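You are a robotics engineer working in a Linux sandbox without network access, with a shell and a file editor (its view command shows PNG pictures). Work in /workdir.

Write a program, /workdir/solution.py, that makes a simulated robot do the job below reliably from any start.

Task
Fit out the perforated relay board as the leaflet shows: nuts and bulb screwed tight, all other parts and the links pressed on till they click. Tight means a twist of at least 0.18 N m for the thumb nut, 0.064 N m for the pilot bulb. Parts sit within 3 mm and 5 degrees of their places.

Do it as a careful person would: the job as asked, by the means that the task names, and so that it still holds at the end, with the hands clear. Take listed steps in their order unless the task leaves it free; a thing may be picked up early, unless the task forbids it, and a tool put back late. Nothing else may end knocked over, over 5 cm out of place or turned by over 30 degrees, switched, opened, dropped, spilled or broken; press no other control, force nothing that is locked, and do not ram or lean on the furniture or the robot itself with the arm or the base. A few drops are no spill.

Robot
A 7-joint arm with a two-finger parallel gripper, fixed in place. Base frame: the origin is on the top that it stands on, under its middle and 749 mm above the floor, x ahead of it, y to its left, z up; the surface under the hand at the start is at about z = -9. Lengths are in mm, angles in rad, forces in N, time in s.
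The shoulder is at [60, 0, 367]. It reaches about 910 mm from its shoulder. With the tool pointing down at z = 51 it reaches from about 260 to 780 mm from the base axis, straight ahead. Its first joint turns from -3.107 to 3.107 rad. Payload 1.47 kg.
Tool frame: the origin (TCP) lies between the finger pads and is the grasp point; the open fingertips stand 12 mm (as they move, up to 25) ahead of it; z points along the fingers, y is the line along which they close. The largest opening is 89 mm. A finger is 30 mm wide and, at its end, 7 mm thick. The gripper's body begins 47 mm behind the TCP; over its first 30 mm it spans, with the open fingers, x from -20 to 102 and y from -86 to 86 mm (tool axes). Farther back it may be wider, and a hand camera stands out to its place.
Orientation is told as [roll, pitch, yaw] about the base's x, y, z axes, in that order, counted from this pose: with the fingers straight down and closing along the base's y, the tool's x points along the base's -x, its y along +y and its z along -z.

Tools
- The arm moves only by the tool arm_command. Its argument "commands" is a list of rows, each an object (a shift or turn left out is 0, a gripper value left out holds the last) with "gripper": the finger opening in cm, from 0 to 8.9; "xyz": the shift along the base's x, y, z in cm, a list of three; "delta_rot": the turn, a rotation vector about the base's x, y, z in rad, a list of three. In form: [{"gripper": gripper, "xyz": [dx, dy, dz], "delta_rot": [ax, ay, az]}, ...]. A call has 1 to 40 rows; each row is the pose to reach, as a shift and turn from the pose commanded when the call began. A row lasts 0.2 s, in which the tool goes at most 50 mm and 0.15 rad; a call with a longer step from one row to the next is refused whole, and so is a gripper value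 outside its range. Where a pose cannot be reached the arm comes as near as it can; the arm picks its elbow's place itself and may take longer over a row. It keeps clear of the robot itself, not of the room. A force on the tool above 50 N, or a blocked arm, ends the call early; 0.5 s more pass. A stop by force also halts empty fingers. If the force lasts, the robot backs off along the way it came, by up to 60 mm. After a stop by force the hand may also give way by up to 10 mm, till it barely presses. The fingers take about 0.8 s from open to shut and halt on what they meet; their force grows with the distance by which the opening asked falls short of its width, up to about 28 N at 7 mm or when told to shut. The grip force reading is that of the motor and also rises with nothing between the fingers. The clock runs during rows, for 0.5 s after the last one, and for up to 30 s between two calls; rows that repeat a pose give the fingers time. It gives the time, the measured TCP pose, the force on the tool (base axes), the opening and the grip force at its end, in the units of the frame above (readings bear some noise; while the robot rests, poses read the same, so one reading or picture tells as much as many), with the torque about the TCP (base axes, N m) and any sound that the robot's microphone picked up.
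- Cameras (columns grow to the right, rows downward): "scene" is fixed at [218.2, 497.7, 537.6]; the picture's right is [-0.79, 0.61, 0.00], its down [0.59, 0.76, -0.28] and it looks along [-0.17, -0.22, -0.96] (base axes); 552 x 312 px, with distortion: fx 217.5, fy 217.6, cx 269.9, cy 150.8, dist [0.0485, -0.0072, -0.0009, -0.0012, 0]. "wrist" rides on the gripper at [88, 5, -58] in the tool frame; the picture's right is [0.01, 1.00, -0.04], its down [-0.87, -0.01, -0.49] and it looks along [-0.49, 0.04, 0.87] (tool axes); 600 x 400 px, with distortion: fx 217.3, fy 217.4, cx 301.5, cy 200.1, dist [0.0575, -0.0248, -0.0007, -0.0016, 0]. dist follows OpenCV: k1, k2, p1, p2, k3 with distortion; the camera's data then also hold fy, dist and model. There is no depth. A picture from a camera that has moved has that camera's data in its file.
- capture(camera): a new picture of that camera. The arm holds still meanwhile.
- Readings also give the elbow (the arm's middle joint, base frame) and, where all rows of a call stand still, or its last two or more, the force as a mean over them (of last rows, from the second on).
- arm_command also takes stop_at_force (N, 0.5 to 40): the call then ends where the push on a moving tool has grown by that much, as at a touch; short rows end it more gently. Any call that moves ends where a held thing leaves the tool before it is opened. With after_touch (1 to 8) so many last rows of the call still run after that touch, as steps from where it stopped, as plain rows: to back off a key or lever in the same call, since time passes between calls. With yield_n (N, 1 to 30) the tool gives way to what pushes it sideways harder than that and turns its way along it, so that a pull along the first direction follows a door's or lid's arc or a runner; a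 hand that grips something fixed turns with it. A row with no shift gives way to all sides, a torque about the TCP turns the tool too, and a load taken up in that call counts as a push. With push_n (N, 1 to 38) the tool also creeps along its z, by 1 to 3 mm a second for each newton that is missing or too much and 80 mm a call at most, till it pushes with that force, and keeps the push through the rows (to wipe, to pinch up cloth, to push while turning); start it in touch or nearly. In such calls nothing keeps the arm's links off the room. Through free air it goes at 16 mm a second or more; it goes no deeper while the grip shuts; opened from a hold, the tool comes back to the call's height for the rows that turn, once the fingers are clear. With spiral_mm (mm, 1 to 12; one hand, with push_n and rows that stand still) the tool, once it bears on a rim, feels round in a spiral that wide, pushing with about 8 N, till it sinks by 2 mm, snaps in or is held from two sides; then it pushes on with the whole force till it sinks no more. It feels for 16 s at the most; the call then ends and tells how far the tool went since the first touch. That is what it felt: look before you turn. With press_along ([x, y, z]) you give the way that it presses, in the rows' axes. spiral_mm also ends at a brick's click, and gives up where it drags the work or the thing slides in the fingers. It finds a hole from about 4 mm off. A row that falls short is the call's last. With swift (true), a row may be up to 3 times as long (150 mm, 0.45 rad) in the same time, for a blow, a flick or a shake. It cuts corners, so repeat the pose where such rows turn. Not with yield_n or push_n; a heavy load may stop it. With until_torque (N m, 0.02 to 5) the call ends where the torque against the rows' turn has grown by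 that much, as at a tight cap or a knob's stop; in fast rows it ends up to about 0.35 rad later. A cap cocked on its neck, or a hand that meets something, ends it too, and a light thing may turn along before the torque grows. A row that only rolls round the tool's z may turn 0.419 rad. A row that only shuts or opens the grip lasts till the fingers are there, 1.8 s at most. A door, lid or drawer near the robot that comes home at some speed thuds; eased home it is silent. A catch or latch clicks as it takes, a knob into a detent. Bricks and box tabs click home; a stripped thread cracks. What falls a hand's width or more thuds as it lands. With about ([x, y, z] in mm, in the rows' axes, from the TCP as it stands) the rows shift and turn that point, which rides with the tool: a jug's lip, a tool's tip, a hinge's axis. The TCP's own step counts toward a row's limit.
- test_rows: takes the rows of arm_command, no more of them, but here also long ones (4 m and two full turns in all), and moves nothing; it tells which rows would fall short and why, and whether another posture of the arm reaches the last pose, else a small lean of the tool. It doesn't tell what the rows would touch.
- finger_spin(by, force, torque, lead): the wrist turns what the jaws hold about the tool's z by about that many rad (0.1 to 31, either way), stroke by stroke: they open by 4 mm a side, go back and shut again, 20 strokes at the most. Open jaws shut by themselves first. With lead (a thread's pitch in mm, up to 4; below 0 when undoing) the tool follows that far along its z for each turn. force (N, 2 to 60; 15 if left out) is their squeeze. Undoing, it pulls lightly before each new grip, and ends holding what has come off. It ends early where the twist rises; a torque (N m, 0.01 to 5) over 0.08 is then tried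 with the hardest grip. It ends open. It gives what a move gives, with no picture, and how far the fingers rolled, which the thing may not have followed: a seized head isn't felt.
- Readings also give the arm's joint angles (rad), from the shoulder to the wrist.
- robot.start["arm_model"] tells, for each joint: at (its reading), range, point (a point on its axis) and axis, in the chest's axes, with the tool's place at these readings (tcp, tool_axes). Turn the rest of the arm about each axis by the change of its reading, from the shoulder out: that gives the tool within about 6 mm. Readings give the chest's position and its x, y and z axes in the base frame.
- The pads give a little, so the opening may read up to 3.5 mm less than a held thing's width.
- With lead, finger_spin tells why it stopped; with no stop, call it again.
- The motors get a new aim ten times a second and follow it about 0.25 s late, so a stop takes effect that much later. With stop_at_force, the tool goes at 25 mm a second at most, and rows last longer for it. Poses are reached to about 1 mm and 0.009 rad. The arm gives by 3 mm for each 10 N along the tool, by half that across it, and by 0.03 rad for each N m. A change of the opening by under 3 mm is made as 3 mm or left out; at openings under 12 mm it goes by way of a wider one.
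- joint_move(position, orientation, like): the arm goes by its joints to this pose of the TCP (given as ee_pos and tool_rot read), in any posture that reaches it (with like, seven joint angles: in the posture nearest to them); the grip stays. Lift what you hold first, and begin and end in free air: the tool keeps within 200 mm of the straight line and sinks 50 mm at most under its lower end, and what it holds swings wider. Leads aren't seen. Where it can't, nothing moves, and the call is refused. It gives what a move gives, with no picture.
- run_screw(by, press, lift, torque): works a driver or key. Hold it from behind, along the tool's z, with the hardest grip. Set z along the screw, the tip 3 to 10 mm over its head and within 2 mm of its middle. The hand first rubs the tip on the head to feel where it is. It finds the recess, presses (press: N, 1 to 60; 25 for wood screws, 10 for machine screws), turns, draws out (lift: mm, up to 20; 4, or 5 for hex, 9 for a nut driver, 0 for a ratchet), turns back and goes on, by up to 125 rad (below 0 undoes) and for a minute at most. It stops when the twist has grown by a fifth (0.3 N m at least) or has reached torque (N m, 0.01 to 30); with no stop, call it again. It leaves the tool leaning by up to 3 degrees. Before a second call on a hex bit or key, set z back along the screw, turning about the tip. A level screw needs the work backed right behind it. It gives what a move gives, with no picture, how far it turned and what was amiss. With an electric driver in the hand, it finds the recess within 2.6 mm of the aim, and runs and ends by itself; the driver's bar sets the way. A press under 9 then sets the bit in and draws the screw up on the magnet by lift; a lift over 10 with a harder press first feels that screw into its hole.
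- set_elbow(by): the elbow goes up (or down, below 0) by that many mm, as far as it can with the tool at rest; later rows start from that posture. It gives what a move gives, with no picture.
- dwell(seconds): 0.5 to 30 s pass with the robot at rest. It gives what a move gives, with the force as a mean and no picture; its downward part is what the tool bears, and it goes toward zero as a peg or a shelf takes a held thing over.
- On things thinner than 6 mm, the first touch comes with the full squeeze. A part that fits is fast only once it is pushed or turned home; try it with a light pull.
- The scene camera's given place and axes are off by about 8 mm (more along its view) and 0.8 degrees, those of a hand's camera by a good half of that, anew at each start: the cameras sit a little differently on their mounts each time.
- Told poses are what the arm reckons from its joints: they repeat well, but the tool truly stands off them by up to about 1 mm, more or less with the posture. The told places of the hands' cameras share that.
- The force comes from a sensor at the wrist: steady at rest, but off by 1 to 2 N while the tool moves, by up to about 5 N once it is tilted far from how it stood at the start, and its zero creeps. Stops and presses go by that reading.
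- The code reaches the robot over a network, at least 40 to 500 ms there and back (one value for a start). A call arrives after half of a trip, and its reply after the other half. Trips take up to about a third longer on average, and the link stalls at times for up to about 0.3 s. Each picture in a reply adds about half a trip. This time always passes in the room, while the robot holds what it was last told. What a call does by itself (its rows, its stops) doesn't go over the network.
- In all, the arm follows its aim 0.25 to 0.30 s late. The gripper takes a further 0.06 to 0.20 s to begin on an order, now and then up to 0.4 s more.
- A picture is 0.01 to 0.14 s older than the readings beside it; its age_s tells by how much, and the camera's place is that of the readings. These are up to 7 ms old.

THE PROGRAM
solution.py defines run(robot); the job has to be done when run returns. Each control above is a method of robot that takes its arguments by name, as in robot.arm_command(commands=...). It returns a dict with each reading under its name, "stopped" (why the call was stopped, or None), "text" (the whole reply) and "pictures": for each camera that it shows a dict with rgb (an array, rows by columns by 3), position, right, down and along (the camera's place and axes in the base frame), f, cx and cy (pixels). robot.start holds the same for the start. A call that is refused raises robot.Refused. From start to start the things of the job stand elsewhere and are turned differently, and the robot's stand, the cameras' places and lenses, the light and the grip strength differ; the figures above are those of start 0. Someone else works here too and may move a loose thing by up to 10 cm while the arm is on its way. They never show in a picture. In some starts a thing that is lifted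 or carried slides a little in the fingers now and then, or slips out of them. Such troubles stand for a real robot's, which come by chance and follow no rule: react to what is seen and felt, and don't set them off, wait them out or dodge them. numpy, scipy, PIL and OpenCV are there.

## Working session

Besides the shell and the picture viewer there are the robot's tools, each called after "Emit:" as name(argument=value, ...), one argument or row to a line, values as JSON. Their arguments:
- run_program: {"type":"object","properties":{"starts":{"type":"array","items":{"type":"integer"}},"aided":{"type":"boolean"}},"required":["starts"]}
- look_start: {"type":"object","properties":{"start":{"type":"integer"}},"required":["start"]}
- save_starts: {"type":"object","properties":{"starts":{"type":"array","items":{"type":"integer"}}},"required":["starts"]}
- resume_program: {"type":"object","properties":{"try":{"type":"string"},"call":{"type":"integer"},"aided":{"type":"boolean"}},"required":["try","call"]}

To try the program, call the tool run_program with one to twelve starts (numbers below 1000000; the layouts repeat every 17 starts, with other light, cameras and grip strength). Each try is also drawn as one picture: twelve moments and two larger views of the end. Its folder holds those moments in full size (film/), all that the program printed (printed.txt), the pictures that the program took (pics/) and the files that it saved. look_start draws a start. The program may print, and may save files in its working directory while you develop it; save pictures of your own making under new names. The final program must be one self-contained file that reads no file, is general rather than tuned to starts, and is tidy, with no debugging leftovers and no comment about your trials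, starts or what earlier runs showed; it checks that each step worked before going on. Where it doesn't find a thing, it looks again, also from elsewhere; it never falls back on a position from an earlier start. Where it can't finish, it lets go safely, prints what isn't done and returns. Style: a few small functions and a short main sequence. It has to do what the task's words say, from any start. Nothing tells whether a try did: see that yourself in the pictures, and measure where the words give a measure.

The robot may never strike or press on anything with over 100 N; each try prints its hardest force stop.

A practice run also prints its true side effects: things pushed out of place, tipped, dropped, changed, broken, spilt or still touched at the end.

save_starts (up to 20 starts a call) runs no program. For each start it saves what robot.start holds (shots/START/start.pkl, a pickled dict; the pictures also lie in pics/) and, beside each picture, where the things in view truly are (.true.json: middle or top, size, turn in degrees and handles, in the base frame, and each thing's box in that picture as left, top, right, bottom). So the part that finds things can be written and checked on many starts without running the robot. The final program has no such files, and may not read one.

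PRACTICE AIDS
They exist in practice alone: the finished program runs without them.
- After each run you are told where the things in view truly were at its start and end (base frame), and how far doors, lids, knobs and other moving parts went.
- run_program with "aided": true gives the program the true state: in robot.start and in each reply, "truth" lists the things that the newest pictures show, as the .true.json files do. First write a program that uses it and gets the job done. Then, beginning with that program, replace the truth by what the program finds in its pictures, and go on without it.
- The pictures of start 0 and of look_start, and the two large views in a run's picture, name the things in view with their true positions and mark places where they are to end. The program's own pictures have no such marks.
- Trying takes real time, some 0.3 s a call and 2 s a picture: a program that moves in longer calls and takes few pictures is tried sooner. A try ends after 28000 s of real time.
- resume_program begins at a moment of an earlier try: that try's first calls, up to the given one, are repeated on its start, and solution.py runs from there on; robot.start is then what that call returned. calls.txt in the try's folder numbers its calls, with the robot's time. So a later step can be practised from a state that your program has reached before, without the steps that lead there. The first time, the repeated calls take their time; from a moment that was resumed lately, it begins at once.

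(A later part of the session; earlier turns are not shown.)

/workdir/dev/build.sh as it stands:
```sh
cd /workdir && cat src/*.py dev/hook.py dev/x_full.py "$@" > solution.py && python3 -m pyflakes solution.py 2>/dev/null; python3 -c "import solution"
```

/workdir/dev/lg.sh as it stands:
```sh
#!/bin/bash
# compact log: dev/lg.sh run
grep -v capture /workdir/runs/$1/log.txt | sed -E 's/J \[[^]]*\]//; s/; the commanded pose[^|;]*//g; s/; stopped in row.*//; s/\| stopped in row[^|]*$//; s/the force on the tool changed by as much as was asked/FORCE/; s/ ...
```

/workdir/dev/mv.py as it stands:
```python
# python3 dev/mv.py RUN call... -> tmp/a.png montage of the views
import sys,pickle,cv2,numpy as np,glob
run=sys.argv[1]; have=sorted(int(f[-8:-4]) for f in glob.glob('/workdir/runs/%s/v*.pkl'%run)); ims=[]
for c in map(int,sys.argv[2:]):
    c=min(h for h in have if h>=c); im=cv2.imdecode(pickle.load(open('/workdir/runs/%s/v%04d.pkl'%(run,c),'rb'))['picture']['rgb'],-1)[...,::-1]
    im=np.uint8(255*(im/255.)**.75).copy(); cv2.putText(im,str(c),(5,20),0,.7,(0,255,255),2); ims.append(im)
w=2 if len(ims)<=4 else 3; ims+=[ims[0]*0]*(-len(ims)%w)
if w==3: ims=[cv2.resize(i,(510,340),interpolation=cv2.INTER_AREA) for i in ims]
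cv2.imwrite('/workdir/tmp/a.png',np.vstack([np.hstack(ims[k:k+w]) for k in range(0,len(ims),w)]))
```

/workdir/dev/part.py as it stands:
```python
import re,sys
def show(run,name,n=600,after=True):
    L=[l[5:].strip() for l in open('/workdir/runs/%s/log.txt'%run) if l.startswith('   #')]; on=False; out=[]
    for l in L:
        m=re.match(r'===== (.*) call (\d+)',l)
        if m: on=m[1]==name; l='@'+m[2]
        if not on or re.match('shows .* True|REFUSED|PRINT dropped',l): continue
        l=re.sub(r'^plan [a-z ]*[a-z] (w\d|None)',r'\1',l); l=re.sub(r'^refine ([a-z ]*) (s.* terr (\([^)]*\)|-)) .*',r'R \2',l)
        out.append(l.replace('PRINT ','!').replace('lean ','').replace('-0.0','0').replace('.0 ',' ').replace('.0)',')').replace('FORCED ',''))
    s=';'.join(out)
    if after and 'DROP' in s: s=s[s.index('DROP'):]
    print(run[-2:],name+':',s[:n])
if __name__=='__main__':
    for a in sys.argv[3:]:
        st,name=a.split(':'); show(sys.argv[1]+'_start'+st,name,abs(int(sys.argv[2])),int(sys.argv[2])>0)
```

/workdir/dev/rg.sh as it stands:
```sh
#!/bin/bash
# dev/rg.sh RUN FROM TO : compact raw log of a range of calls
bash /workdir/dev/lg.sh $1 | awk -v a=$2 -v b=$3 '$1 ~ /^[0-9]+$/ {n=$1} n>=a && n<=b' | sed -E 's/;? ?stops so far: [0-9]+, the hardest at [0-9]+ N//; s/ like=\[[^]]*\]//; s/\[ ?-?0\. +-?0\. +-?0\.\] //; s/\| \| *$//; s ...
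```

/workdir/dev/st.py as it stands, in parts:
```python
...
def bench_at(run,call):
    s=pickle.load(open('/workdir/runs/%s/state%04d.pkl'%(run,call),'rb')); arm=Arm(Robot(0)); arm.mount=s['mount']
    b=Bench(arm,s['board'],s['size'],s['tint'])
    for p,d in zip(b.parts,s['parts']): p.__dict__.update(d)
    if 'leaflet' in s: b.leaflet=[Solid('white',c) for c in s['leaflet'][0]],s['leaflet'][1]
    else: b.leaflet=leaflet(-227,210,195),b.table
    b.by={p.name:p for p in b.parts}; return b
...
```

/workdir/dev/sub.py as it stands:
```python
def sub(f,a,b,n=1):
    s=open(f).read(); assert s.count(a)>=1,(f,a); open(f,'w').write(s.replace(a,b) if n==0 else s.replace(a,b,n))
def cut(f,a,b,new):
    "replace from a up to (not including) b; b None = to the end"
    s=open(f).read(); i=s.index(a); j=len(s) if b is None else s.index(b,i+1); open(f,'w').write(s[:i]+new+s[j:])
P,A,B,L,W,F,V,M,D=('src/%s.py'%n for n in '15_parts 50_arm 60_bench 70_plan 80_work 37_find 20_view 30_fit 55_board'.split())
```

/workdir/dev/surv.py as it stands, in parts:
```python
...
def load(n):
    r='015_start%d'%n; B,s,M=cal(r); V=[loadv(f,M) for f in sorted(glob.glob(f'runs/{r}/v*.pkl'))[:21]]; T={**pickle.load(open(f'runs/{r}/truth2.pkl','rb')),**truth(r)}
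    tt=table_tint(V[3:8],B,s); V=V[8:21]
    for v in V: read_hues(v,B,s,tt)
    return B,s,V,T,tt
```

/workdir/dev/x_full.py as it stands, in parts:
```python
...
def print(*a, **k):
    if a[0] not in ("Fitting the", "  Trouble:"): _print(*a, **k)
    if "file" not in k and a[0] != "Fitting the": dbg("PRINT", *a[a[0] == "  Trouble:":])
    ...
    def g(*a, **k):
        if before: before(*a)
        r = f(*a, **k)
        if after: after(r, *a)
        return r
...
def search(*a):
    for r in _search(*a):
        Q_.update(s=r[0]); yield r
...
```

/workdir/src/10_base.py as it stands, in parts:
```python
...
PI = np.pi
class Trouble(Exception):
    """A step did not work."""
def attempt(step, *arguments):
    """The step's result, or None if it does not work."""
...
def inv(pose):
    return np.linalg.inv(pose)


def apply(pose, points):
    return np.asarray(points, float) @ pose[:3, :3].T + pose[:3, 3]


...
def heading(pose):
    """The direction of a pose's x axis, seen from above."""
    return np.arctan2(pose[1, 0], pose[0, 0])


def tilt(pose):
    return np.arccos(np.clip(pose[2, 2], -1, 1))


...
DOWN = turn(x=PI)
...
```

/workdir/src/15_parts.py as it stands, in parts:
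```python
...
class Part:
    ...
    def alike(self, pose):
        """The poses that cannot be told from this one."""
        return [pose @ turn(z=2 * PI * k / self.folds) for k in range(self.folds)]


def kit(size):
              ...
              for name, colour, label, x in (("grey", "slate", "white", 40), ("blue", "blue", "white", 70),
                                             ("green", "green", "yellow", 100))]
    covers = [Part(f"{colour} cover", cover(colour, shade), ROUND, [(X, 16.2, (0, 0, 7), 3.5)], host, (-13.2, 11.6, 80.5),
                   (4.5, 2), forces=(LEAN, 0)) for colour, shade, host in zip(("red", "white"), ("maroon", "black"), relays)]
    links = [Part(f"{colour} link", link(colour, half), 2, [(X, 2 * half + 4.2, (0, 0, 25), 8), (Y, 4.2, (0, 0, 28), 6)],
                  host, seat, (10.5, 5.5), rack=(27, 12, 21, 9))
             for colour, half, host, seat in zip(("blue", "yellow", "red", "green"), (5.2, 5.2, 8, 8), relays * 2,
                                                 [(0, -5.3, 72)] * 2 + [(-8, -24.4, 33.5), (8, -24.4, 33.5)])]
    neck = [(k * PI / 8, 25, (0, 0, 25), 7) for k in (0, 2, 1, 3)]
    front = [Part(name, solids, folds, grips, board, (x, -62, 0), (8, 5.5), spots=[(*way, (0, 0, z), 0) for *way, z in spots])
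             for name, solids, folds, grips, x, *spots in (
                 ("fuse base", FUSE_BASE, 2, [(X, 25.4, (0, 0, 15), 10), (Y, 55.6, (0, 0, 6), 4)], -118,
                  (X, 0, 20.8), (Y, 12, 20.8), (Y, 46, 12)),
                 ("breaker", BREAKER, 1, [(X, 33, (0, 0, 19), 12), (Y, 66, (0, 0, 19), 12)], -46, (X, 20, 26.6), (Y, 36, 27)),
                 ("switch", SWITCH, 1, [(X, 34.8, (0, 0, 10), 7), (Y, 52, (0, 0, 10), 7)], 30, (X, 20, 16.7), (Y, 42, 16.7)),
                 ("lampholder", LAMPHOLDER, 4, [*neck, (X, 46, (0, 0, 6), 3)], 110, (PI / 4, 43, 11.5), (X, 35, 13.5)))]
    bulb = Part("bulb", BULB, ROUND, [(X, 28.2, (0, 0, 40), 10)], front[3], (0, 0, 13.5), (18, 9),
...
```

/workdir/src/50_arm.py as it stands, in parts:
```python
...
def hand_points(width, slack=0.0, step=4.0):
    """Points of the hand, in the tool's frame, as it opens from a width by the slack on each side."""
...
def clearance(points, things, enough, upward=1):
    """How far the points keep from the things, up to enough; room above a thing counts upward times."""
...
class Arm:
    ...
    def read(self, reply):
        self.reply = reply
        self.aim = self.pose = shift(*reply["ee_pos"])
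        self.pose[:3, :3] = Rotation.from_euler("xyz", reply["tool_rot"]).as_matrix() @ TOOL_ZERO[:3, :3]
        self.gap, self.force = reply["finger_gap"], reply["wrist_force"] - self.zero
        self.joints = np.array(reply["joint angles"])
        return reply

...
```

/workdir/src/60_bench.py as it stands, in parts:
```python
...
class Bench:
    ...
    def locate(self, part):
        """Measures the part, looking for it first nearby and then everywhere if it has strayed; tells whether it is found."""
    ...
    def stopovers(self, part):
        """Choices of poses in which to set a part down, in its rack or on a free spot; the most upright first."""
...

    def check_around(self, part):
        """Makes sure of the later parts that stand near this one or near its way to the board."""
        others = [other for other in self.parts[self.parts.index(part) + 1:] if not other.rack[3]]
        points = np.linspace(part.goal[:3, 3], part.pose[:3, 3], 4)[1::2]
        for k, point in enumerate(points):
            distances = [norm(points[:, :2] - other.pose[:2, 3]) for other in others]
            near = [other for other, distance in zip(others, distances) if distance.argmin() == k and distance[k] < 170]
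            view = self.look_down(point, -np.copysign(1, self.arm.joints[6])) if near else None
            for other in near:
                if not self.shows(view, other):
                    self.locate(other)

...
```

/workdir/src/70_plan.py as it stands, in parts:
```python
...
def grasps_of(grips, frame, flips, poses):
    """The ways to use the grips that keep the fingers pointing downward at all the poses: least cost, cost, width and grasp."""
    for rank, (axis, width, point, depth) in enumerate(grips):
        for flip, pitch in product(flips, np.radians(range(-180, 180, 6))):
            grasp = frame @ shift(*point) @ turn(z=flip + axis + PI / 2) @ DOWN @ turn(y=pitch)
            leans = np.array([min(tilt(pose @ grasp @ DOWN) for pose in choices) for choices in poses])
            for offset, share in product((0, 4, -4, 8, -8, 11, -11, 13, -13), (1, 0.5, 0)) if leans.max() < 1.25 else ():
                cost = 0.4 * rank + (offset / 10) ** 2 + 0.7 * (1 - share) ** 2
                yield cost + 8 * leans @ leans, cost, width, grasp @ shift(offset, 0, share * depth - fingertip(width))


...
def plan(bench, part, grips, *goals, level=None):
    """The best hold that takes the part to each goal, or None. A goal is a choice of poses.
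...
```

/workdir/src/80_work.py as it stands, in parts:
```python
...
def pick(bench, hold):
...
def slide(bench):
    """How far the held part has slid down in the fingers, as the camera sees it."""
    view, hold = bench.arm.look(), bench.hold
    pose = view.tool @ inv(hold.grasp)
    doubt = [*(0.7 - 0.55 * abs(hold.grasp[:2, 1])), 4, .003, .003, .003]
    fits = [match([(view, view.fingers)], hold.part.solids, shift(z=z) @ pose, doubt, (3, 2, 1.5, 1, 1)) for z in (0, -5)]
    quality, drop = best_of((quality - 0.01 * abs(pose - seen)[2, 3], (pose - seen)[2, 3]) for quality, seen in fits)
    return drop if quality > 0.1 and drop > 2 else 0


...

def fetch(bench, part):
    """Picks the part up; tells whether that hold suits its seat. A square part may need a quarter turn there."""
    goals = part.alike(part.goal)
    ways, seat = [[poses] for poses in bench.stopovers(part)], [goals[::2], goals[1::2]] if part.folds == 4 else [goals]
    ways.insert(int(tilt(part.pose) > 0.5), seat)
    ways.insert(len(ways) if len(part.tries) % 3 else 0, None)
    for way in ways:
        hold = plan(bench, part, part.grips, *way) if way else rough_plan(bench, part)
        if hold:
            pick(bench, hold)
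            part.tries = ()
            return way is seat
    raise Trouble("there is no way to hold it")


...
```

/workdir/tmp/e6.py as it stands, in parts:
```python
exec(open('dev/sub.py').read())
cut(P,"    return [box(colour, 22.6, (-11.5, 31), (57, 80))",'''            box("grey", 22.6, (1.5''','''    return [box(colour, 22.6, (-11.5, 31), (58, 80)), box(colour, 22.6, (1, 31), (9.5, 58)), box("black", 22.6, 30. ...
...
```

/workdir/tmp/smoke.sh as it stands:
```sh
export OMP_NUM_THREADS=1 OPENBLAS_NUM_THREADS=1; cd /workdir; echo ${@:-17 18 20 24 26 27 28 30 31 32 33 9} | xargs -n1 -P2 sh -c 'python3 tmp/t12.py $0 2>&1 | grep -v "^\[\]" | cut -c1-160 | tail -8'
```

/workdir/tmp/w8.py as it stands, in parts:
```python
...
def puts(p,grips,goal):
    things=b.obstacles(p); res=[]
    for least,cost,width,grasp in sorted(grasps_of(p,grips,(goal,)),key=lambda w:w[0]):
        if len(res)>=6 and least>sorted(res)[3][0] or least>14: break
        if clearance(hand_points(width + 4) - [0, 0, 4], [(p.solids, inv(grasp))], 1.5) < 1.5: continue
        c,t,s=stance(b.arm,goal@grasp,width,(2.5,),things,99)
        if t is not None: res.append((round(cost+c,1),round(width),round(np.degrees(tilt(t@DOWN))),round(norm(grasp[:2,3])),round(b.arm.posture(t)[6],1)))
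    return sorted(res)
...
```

```bash
cd /workdir && export OMP_NUM_THREADS=1 OPENBLAS_NUM_THREADS=1; python3 dev/mv.py 025_start115 809 811 813 814; python3 dev/part.py 025 -600 "114:lampholder" "119:switch" "115:grey block"; bash dev/rg.sh 025_start114 955 962 170 | grep -v joint_m; bash dev/rg.sh 025_start119 1025 1032 170 | grep -v joint_m
```

```text
14 lampholder: @890;w24 6 6 o2 s7.0;t 6.7 (3.3 0.4) o1;slide 0 -;t 5.7 (-0.4 -0.3) o1;slide 0 -;p20/5 7.1 (-0.2 -0.3) o1;spiral OUT 4.7 (-9.6 -5) o1;t 6.2 (3 0.1) o1;slide 0 -;p9/2 6.1 (3.2 0) o1;spiral OUT 4.1 (2.8 -1.8) o1;p39/4 2 (1.6 -2.9) o1;slide 0 -;PRESS_ON lampholder;w42 6 6 o2 s7.0;t o1;EVENT passed its limit at 50 961;p30/4 o1;PRESS_ON lampholder;w34 6 6 o3 s7.0;t o1;p36/21 o1;EVENT left the tool 986;seated lampholder q0.06 off (inf inf inf) terr -;!it is not seen in its place;X q0.80 t12 -;@1007;w24 11 6 o2 s7.0;t 1.4 (2.8 -0.1) o1;p21/3 -4.2 (2.4 0.3) o0;seated lampholder q0.73 off (0.2 0.1 -0.1
19 switch: @1047;w36 24 24 o10 s7 15s;t 5.5 (0.5 -0.2) o1;p25/5 0.3 (1 -0.1) o0;seated switch q0.64 off (1.4 2.5 2.1) terr (0.1 -2.6 0.2 -0.8 0);!it is not seen in its place;X q0.85 t0 -
15 grey block: @327;w49 0 0 o0 s7.0;t 13 (0.2 0.4) o1;slide 0 (0.5 0.5 12.2 0.4 1);p10/2 13 (0.2 0.6) o1;spiral OUT 13.3 (-0.2 0.4) o1;!it does not go on;SETDOWN;t -4.2 (230.7 -49.1) o1;slide 0 (0.1 0.2 12 -0.2 2);X q0.68 t0 (0.2 -0.8 -0.3 0.3 0);@383;w49 0 0 o0 s7.0;t 2.1 (0 0.3) o1;p16/3 0.9 (0.4 -0.1) o0;seated grey block q0.49 off (0.1 0.1 1) terr (0.6 0 -0.2 0.8 0);R s0.79 q0.81 d1.4 terr (0.3 0.1 0 0.5 0)
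955 n14 [ 0. 0. -14.] saf=4 -> [208.4 -153.7 54.8] [0.0 -0.103 1.826] F [1.0 1.7 0.5] [-0.21 0.15 0.06] g 41.5 0.1 | row 4: FORCE
 # t o1
956 n5 [-0.1 -0.2 -2. ] -> [208.5 -153.7 54.4] [-0.002 -0.103 1.827] F [0.4 2.7 6.6] [-0.18 0.16 0.08] g 41.9 0.7 
957 n5 [-0.3 0. -2. ] -> [208.5 -154.2 54.3] [-0.007 -0.101 1.836] F [1.4 4.5 10.1] [-0.12 0.04 0.06] g 41.9 1.5 
958 n5 [-0.1 0.8 -2. ] [ 0. 0.01 -0. ] -> [209.4 -154.4 54.4] [-0.002 -0.1 1.831] F [1.4 4.9 20.5] [-0.14 -0.02 0.08] g 40.0 5.7 
959 n6 [-0.8 1. -2. ] -> [209.6 -154.4 54.2] [-0.002 -0.098 1.83] F [0.7 3.4 23.6] [-0.18 0.02 0.07] g 40.3 6.7 
960 n6 [-1.1 0.7 -2. ] -> [210.3 -154.5 52.7] [-0.002 -0.103 1.829] F [4.0 4.2 28.7] [-0.15 -0.02 0.14] g 46.8 12.5 
961 n6 [-1. 1. -2.] -> [210.2 -154.9 55.0] [-0.012 -0.098 1.833] F [1.3 1.8 -0.9] [-0.22 0.16 0.04] g 42.8 0.0 | row 6: the force on the tool passed its limit at 50 N | 
 # EVENT passed its limit at 50 961
 # p30/4 o1
962 n5 [ 0. 0. 35.9] -> [210.6 -155.3 90.8] [-0.011 -0.096 1.834] F [1.3 1.7 -1.3] [-0.22 0.18 0.04] g 40.3 0.2 
 # PRESS_ON lampholder
 # plan lampholder w34 lean 6 6 o3 s7.0
1025 n5 [-0. -0.9 -2. ] -> [149.0 254.9 61.6] [0.005 0.101 0.539] F [0.9 0.8 9.9] [-0.02 -0.19 0.0] g 20.3 0.5 
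1026 n5 [-0.7 -0.6 -2. ] -> [148.8 254.9 61.5] [0.005 0.096 0.539] F [2.9 0.5 12.6] [-0.05 -0.28 0.01] g 20.3 0.8 
1027 n5 [-0.2 -0.7 -2. ] [-0.01 0. -0. ] -> [148.9 255.1 61.5] [0.003 0.101 0.538] F [3.1 -0.2 18.3] [-0.03 -0.33 0.04] g 20.3 0.6 
1028 n5 [-0.2 -1. -2. ] -> [149.0 254.7 61.4] [0.005 0.099 0.54] F [1.1 -0.5 24.0] [0.05 -0.31 -0.02] g 20.9 2.1 
1029 n5 [-0.7 -0.7 -2. ] -> [148.7 255.1 61.3] [0.003 0.099 0.538] F [2.7 -1.0 29.9] [-0.01 -0.43 0.04] g 21.2 2.3 
1030 n6 [-0.1 -1.1 -2. ] -> [149.1 254.9 61.3] [0.005 0.11 0.538] F [0.9 -1.0 36.1] [0.07 -0.46 -0.01] g 21.5 2.6 
1031 n5 [-0.8 -1. -1.5] -> [148.7 253.2 61.3] [0.0 0.1 0.536] F [0.4 -0.6 1.9] [-0.05 -0.05 0.0] g 20.3 0.1 | row 5: the force on the tool passed its limit at 60 N | hear
 # EVENT passed its limit at 60 1031
 # p36/3 o0
1032 n4 [ 0. 0. 25.4] -> [148.3 252.7 86.4] [0.002 0.103 0.536] F [0.0 -0.1 -0.4] [-0.03 0.01 -0.01] g 20.3 0.1 
```

View /workdir/tmp/a.png

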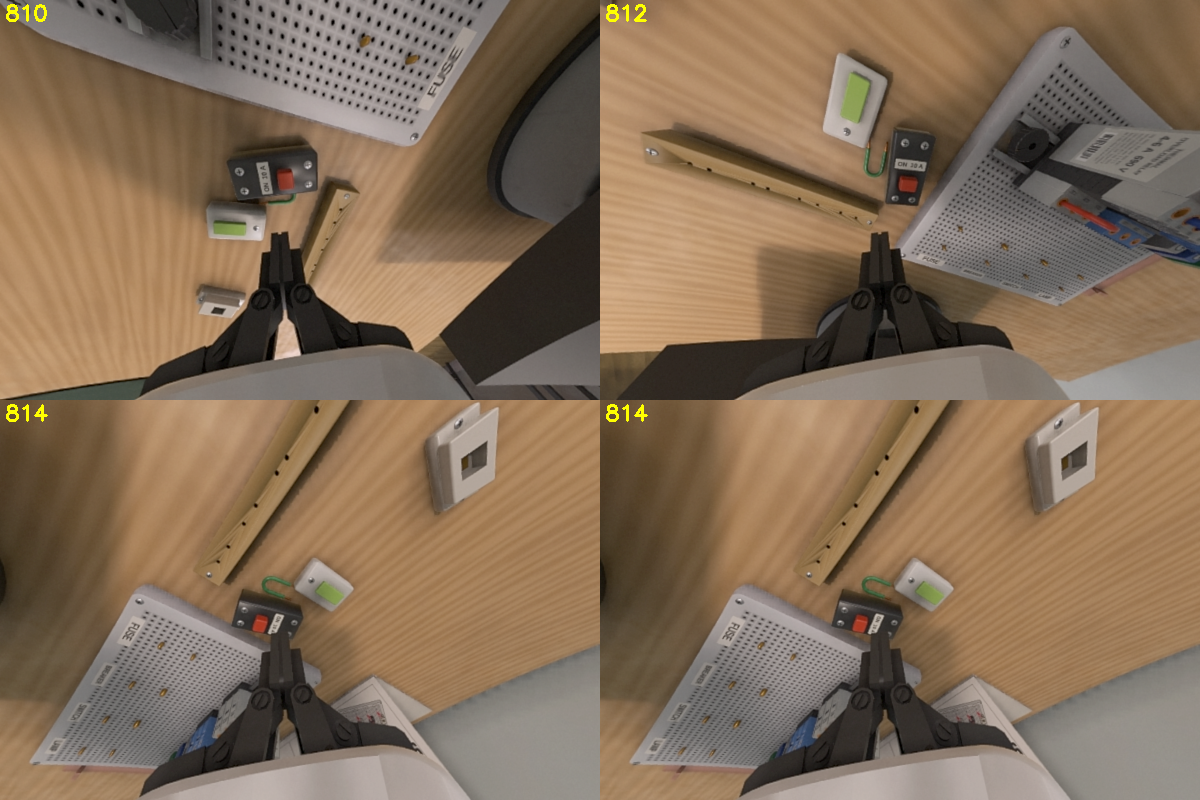

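```bash
cd /workdir; grep -A0 "^90[2-9] \|^91[0-3] " runs/025_start114/log.txt | grep -v capture | sed -E 's/; stops so far.*//; s/ like=/ L/; s/  +/ /g' | cut -c1-250; grep -h "# t [-0-9]" runs/02[345]_start*/log.txt | tr -d '()' | awk '{d=sqrt($4*$4+$5*$5); if(d<10){n++; h[int(d*2)]++}} END{for(k=0;k<20;k++) if(h[k]) printf "%.1f:%d ", k/2,h[k]; print n}'
```

```text
902 1847 1825.1 joint_m position=[307.24 -36.74 105.57] orientation=[-0. -0.11 2.73] L[-0.16 -0.09 0. 2.94 0.08 0.4 0.18] -> [306.4 -37.7 104.9] [-0.005 -0.106 2.731] F [1.2 1.7 -0.7] [-0.22 0.17 0.05] g 22.9 27.9 J [-0.1 -0.1 -0.0 2.9 0.1 0.4 0.2] |
903 1848 1826.1 joint_m position=[286.31 -58.84 105.56] orientation=[-0.01 -0.11 2.58] L[-0.27 -0.14 0.01 2.99 0.1 0.39 0.21] -> [286.6 -59.5 105.1] [-0.004 -0.106 2.581] F [1.1 1.6 -0.7] [-0.21 0.16 0.05] g 22.9 28.2 J [-0.2 -0.1 -0.1 3.0 0.1 0.4 0.
904 1849 1827.2 joint_m position=[268.02 -78.77 105.47] orientation=[-0.01 -0.11 2.43] L[-0.38 -0.18 0.01 3.03 0.11 0.39 0.24] -> [267.5 -79.2 105.4] [-0.005 -0.108 2.433] F [1.2 1.7 -0.7] [-0.22 0.17 0.06] g 22.9 27.9 J [-0.4 -0.2 -0.0 3.0 0.1 0.4 0
905 1850 1828.4 joint_m position=[252.12 -97.7 98.67] orientation=[-0. -0.11 2.28] L[-0.49 -0.16 0.02 3.05 0.14 0.35 0.26] -> [252.2 -97.9 98.4] [-0.002 -0.103 2.281] F [1.1 1.7 -0.8] [-0.22 0.15 0.05] g 22.9 27.9 J [-0.4 -0.2 -0.0 3.1 0.1 0.3 0.3] |
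906 1851 1829.5 joint_m position=[ 237.71 -116.42 92.87] orientation=[-0. -0.1 2.13] L[-0.6 -0.13 0.02 3.06 0.16 0.31 0.27] -> [237.2 -117.1 92.9] [-0.004 -0.101 2.133] F [1.2 1.9 -0.9] [-0.25 0.17 0.05] g 22.3 27.9 J [-0.6 -0.1 0.0 3.1 0.2 0.3 0.3] 
907 1852 1830.5 joint_m position=[ 223.49 -135.14 92.8 ] orientation=[-0. -0.1 1.98] L[-0.71 -0.14 0.03 3.07 0.17 0.31 0.31] -> [223.6 -135.3 92.8] [-0.003 -0.101 1.979] F [1.3 1.8 -0.9] [-0.23 0.19 0.06] g 22.3 28.2 J [-0.7 -0.1 -0.0 3.1 0.1 0.3 0.3
908 1853 1831.6 joint_m position=[ 208.23 -153.38 88.24] orientation=[ 0. -0.1 1.83] L[-0.82 -0.1 0.03 3.06 0.2 0.28 0.33] -> [208.4 -153.7 88.0] [-0.003 -0.103 1.826] F [1.1 1.6 -0.8] [-0.2 0.14 0.05] g 22.3 27.6 J [-0.8 -0.1 0.0 3.1 0.2 0.3 0.3] | 
909 1854 1832.8 arm_com n2 [ 0. 0. -5.4] [-0. -0. 0.] g-1 stop_at_force=10 -> [208.2 -153.0 82.6] [-0.003 -0.103 1.828] F [1.2 1.6 -0.8] [-0.21 0.17 0.05] g 22.3 27.7 J [-0.8 -0.1 0.0 3.1 0.2 0.2 0.3] | | 
910 1855 1834.5 arm_com n5 [ 0. 0. -11.] [-0. -0. 0.] g-1 stop_at_force=5 -> [207.9 -153.3 71.4] [-0.003 -0.103 1.828] F [1.1 1.6 -0.9] [-0.21 0.14 0.04] g 22.3 28.3 J [-0.8 0.0 0.0 3.0 0.3 0.2 0.2] | | mean force: [1.07, 1.66, -0.91]
911 1858 1837.6 arm_com n28 [ 0. 0. -27.8] [-0. -0. 0.] g-1 stop_at_force=4 -> [208.3 -154.1 61.8] [-0.003 -0.103 1.828] F [0.9 1.6 -0.8] [-0.22 0.13 0.05] g 22.3 27.9 J [-0.8 0.1 0.1 3.0 0.4 0.1 0.2] | stopped in row 12: the force on the tool change
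--
--
913 1860 1839.2 arm_com n2 [ 0. 0. 15.] [-0. -0. 0.] g-1 -> [208.4 -153.6 76.5] [-0.003 -0.103 1.828] F [1.0 1.7 -1.0] [-0.23 0.14 0.03] g 22.3 27.5 J [-0.8 -0.0 0.0 3.0 0.3 0.2 0.3] | | 
0.0:395 0.5:204 1.0:18 2.0:1 2.5:4 3.0:4 626
```

```bash
cd /workdir && export OMP_NUM_THREADS=1 OPENBLAS_NUM_THREADS=1; cat > tmp/y10.py <<'E'
exec(open('/workdir/dev/st.py').read())
out=[]
for run in sorted(d.split('/')[-1] for d in glob.glob('/workdir/runs/02[3-9]_start*')):
    L=open('/workdir/runs/%s/log.txt'%run).read()
    m=re.search(r'===== lampholder call (\d+)(.*?)=====',L,re.S)
    if not m: continue
    s=pickle.load(open('/workdir/runs/%s/state%04d.pkl'%(run,int(m[1])),'rb')); pose=s['parts'][17]['pose']
    rows=re.findall(r'-> \[[^]]*\] \[\S+ \S+ (\S+)\] F \[[^]]*\] \[[^]]*\] g (\S+) (\S+)',m[2]); rows=[r for r in np.float64(rows) if r[2]>24 and r[1]>15]
    ang=np.degrees(rows[0][0]-heading(pose))%90; g=np.array(rows)[:,1]/s['size']
    out.append(((ang+11)%90-11,'%s g %.1f %.1f %.1f'%(run[9:],g[0],g[2],g[:14][-1]),' '.join(re.findall(r'# t (\S+) \(',m[2])), 'spiral'*('spiral' in m[2])))
for o in sorted(out): print('%.0f'%o[0],*o[1:],end=' | ')
E
python3 tmp/y10.py
```

```text
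-0 89 g 22.6 22.6 22.6 1.8  | -0 92 g 22.7 22.7 22.7 1.2  | -0 112 g 22.7 22.7 22.7 1.8  | -0 111 g 24.2 24.2 24.2 7.3 1.8  | -0 121 g 23.7 23.7 23.7 7.5 1.6  | -0 109 g 22.9 22.9 22.9 2.0  | -0 87 g 23.8 23.8 23.8 7.3 1.6  | -0 86 g 22.8 22.8 22.8 1.2  | -0 103 g 22.9 22.9 22.9 1.8  | -0 120 g 22.7 22.7 22.7 1.5  | -0 110 g 22.9 22.9 22.9 3.7  | -0 90 g 23.6 23.6 23.6 8.0 5.2  | 0 104 g 23.9 23.9 23.9 7.5 1.7  | 0 117 g 24.1 24.1 24.1 7.3 1.5  | 0 116 g 24.1 24.1 24.1 6.7 1.1  | 0 115 g 22.8 22.8 22.8 2.1  | 0 108 g 24.0 24.0 24.0 6.7 1.0  | 0 106 g 22.8 22.8 22.8 1.1  | 0 101 g 23.8 23.8 23.8 8.4 2.0  | 0 98 g 22.7 22.7 22.7 2.6  | 0 91 g 23.8 23.8 23.8 7.0 1.7  | 0 118 g 23.9 23.9 23.9 7.6 1.4  | 0 107 g 23.7 23.7 23.7 8.2 1.7  | 0 113 g 23.9 23.9 23.9 7.5 1.7  | 44 85 g 23.8 23.8 23.8 1.3  | 45 88 g 23.4 23.4 23.4 7.5 2.1  | 45 97 g 23.6 23.6 23.6 6.7 0.9  | 45 105 g 23.5 23.5 23.5 7.2 1.5  | 45 119 g 23.6 23.6 23.6 5.5  | 45 102 g 23.7 23.7 23.7 2.1  | 45 114 g 23.6 23.6 23.0 6.7 5.7 6.2 spiral | 
```

```bash
cd /workdir && export OMP_NUM_THREADS=1 OPENBLAS_NUM_THREADS=1; python3 - <<'E'
exec(open('dev/sub.py').read())
sub(P,"[(k * PI / 8, 25, (0, 0, 25), 7) for k in (0, 2, 1, 3)]","[(k * PI / 10, 25, (0, 0, 25), 7) for k in (0, 2, 3, 1, 4)]  # it has ten sides")
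sub(W,"for z in (0, -5)]","for z in (0, -5, -10)]")
sub(L,'''            for offset, share in product((0, 4, -4, 8, -8, 11, -11, 13, -13), (1, 0.5, 0)) if leans.max() < 1.25 else ():
                cost = 0.4 * rank + (offset / 10) ** 2 + 0.7 * (1 - share) ** 2''','''            ideal = 0 if depth else 13 * np.sign(pitch)  # leaning fingertips press with their corner
            for offset, share in product((0, 4, -4, 8, -8, 11, -11, 13, -13), (1, 0.5, 0)) if leans.max() < 1.25 else ():
                cost = 0.4 * rank + ((offset - ideal) / 10) ** 2 + 0.7 * (1 - share) ** 2''')
sub(W,'''def fetch(bench, part):''','''def make_room(bench, part):
    """Takes the loose part that crowds this one most, if there is any, to a free spot."""
    def distance(other):
        return clearance(apply(part.pose, part.corners), [(other.solids, other.pose)], 45)

    other = min(bench.waiting(part), key=distance, default=None)
    if other and distance(other) < 45 and bench.locate(other):
        hold = plan(bench, other, other.grips, bench.stopovers(other)[0])
        if hold:
            pick(bench, hold)
            set_down(bench, hold.puts[0])


def fetch(bench, part):''')
sub(W,'''    raise Trouble("there is no way to hold it")''','''    make_room(bench, part)
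    raise Trouble("there is no way to hold it")''')
sub(B,'''    def check_around(self, part):
        """Makes sure of the later parts that stand near this one or near its way to the board."""
        others = [other for other in self.parts[self.parts.index(part) + 1:] if not other.rack[3]]
        points = np.linspace(''','''    def waiting(self, part):
        """The parts after this one that stand loose on the table."""
        return [other for other in self.parts[self.parts.index(part) + 1:] if not (other.rack[3] or other.mounted)]

    def check_around(self, part):
        """Makes sure of the later parts that stand near this one or near its way to the board."""
        others, points = self.waiting(part), np.linspace(''')
E
cat > tmp/y7.py <<'E'
exec(open('/workdir/dev/st.py').read())
def show(h): print(h and ('w%.0f'%h.width,h.grasp[:3,3].round(),'lean',np.degrees([tilt(t@DOWN) for t in (h.take,*h.puts)]).round(),h.slack))
b=bench_at('025_start115',814); p=b.by['green link']; b.locate=lambda o:True; pick=lambda b,h:(print(h.part.name),show(h),setattr(b,'hold',h))
def set_down(b,t): b.hold.part.pose=t@inv(b.hold.grasp); print(apply(inv(b.table),t[:3,3]))
for _ in range(3):
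    p.tries=(0,)
    if attempt(fetch,b,p) is not None: break
b=bench_at('025_start119',1047); p=b.by['breaker']; h=plan(b,p,p.spots,p.alike(p.pose)); show(h); pts=apply(h.grasp,hand_points(h.width)); print(pts[pts[:,2]<pts[:,2].min()+.01].mean(0))
E
python3 tmp/y7.py
```

```text
switch
('w53', array([-4., -0., 25.]), 'lean', array([0., 0.]), 7)
[-323.95  140.81   33.31]
  Trouble: there is no way to hold it
green link
('w38', array([-11.,  23.,  19.]), 'lean', array([0., 0.]), 4.5)
('w21', array([ 0.,  4., 53.]), 'lean', array([0., 0.]), 7)
[-0.    4.   27.45]
```

```bash
cd /workdir && bash dev/build.sh && bash tmp/smoke.sh 18 20 && bash dev/build.sh dev/x_drop.py && rm -rf old/src_026 && cp -r src old/src_026
```

```text
20 44.56756830215454 [594] [226, np.float64(268.82784074349007)] descents [np.float64(1413.639728883755)]
['fuse base']
18 53.88203763961792 [588] [223, np.float64(272.6618917374345)] descents [np.float64(1530.1851629312473)]
```

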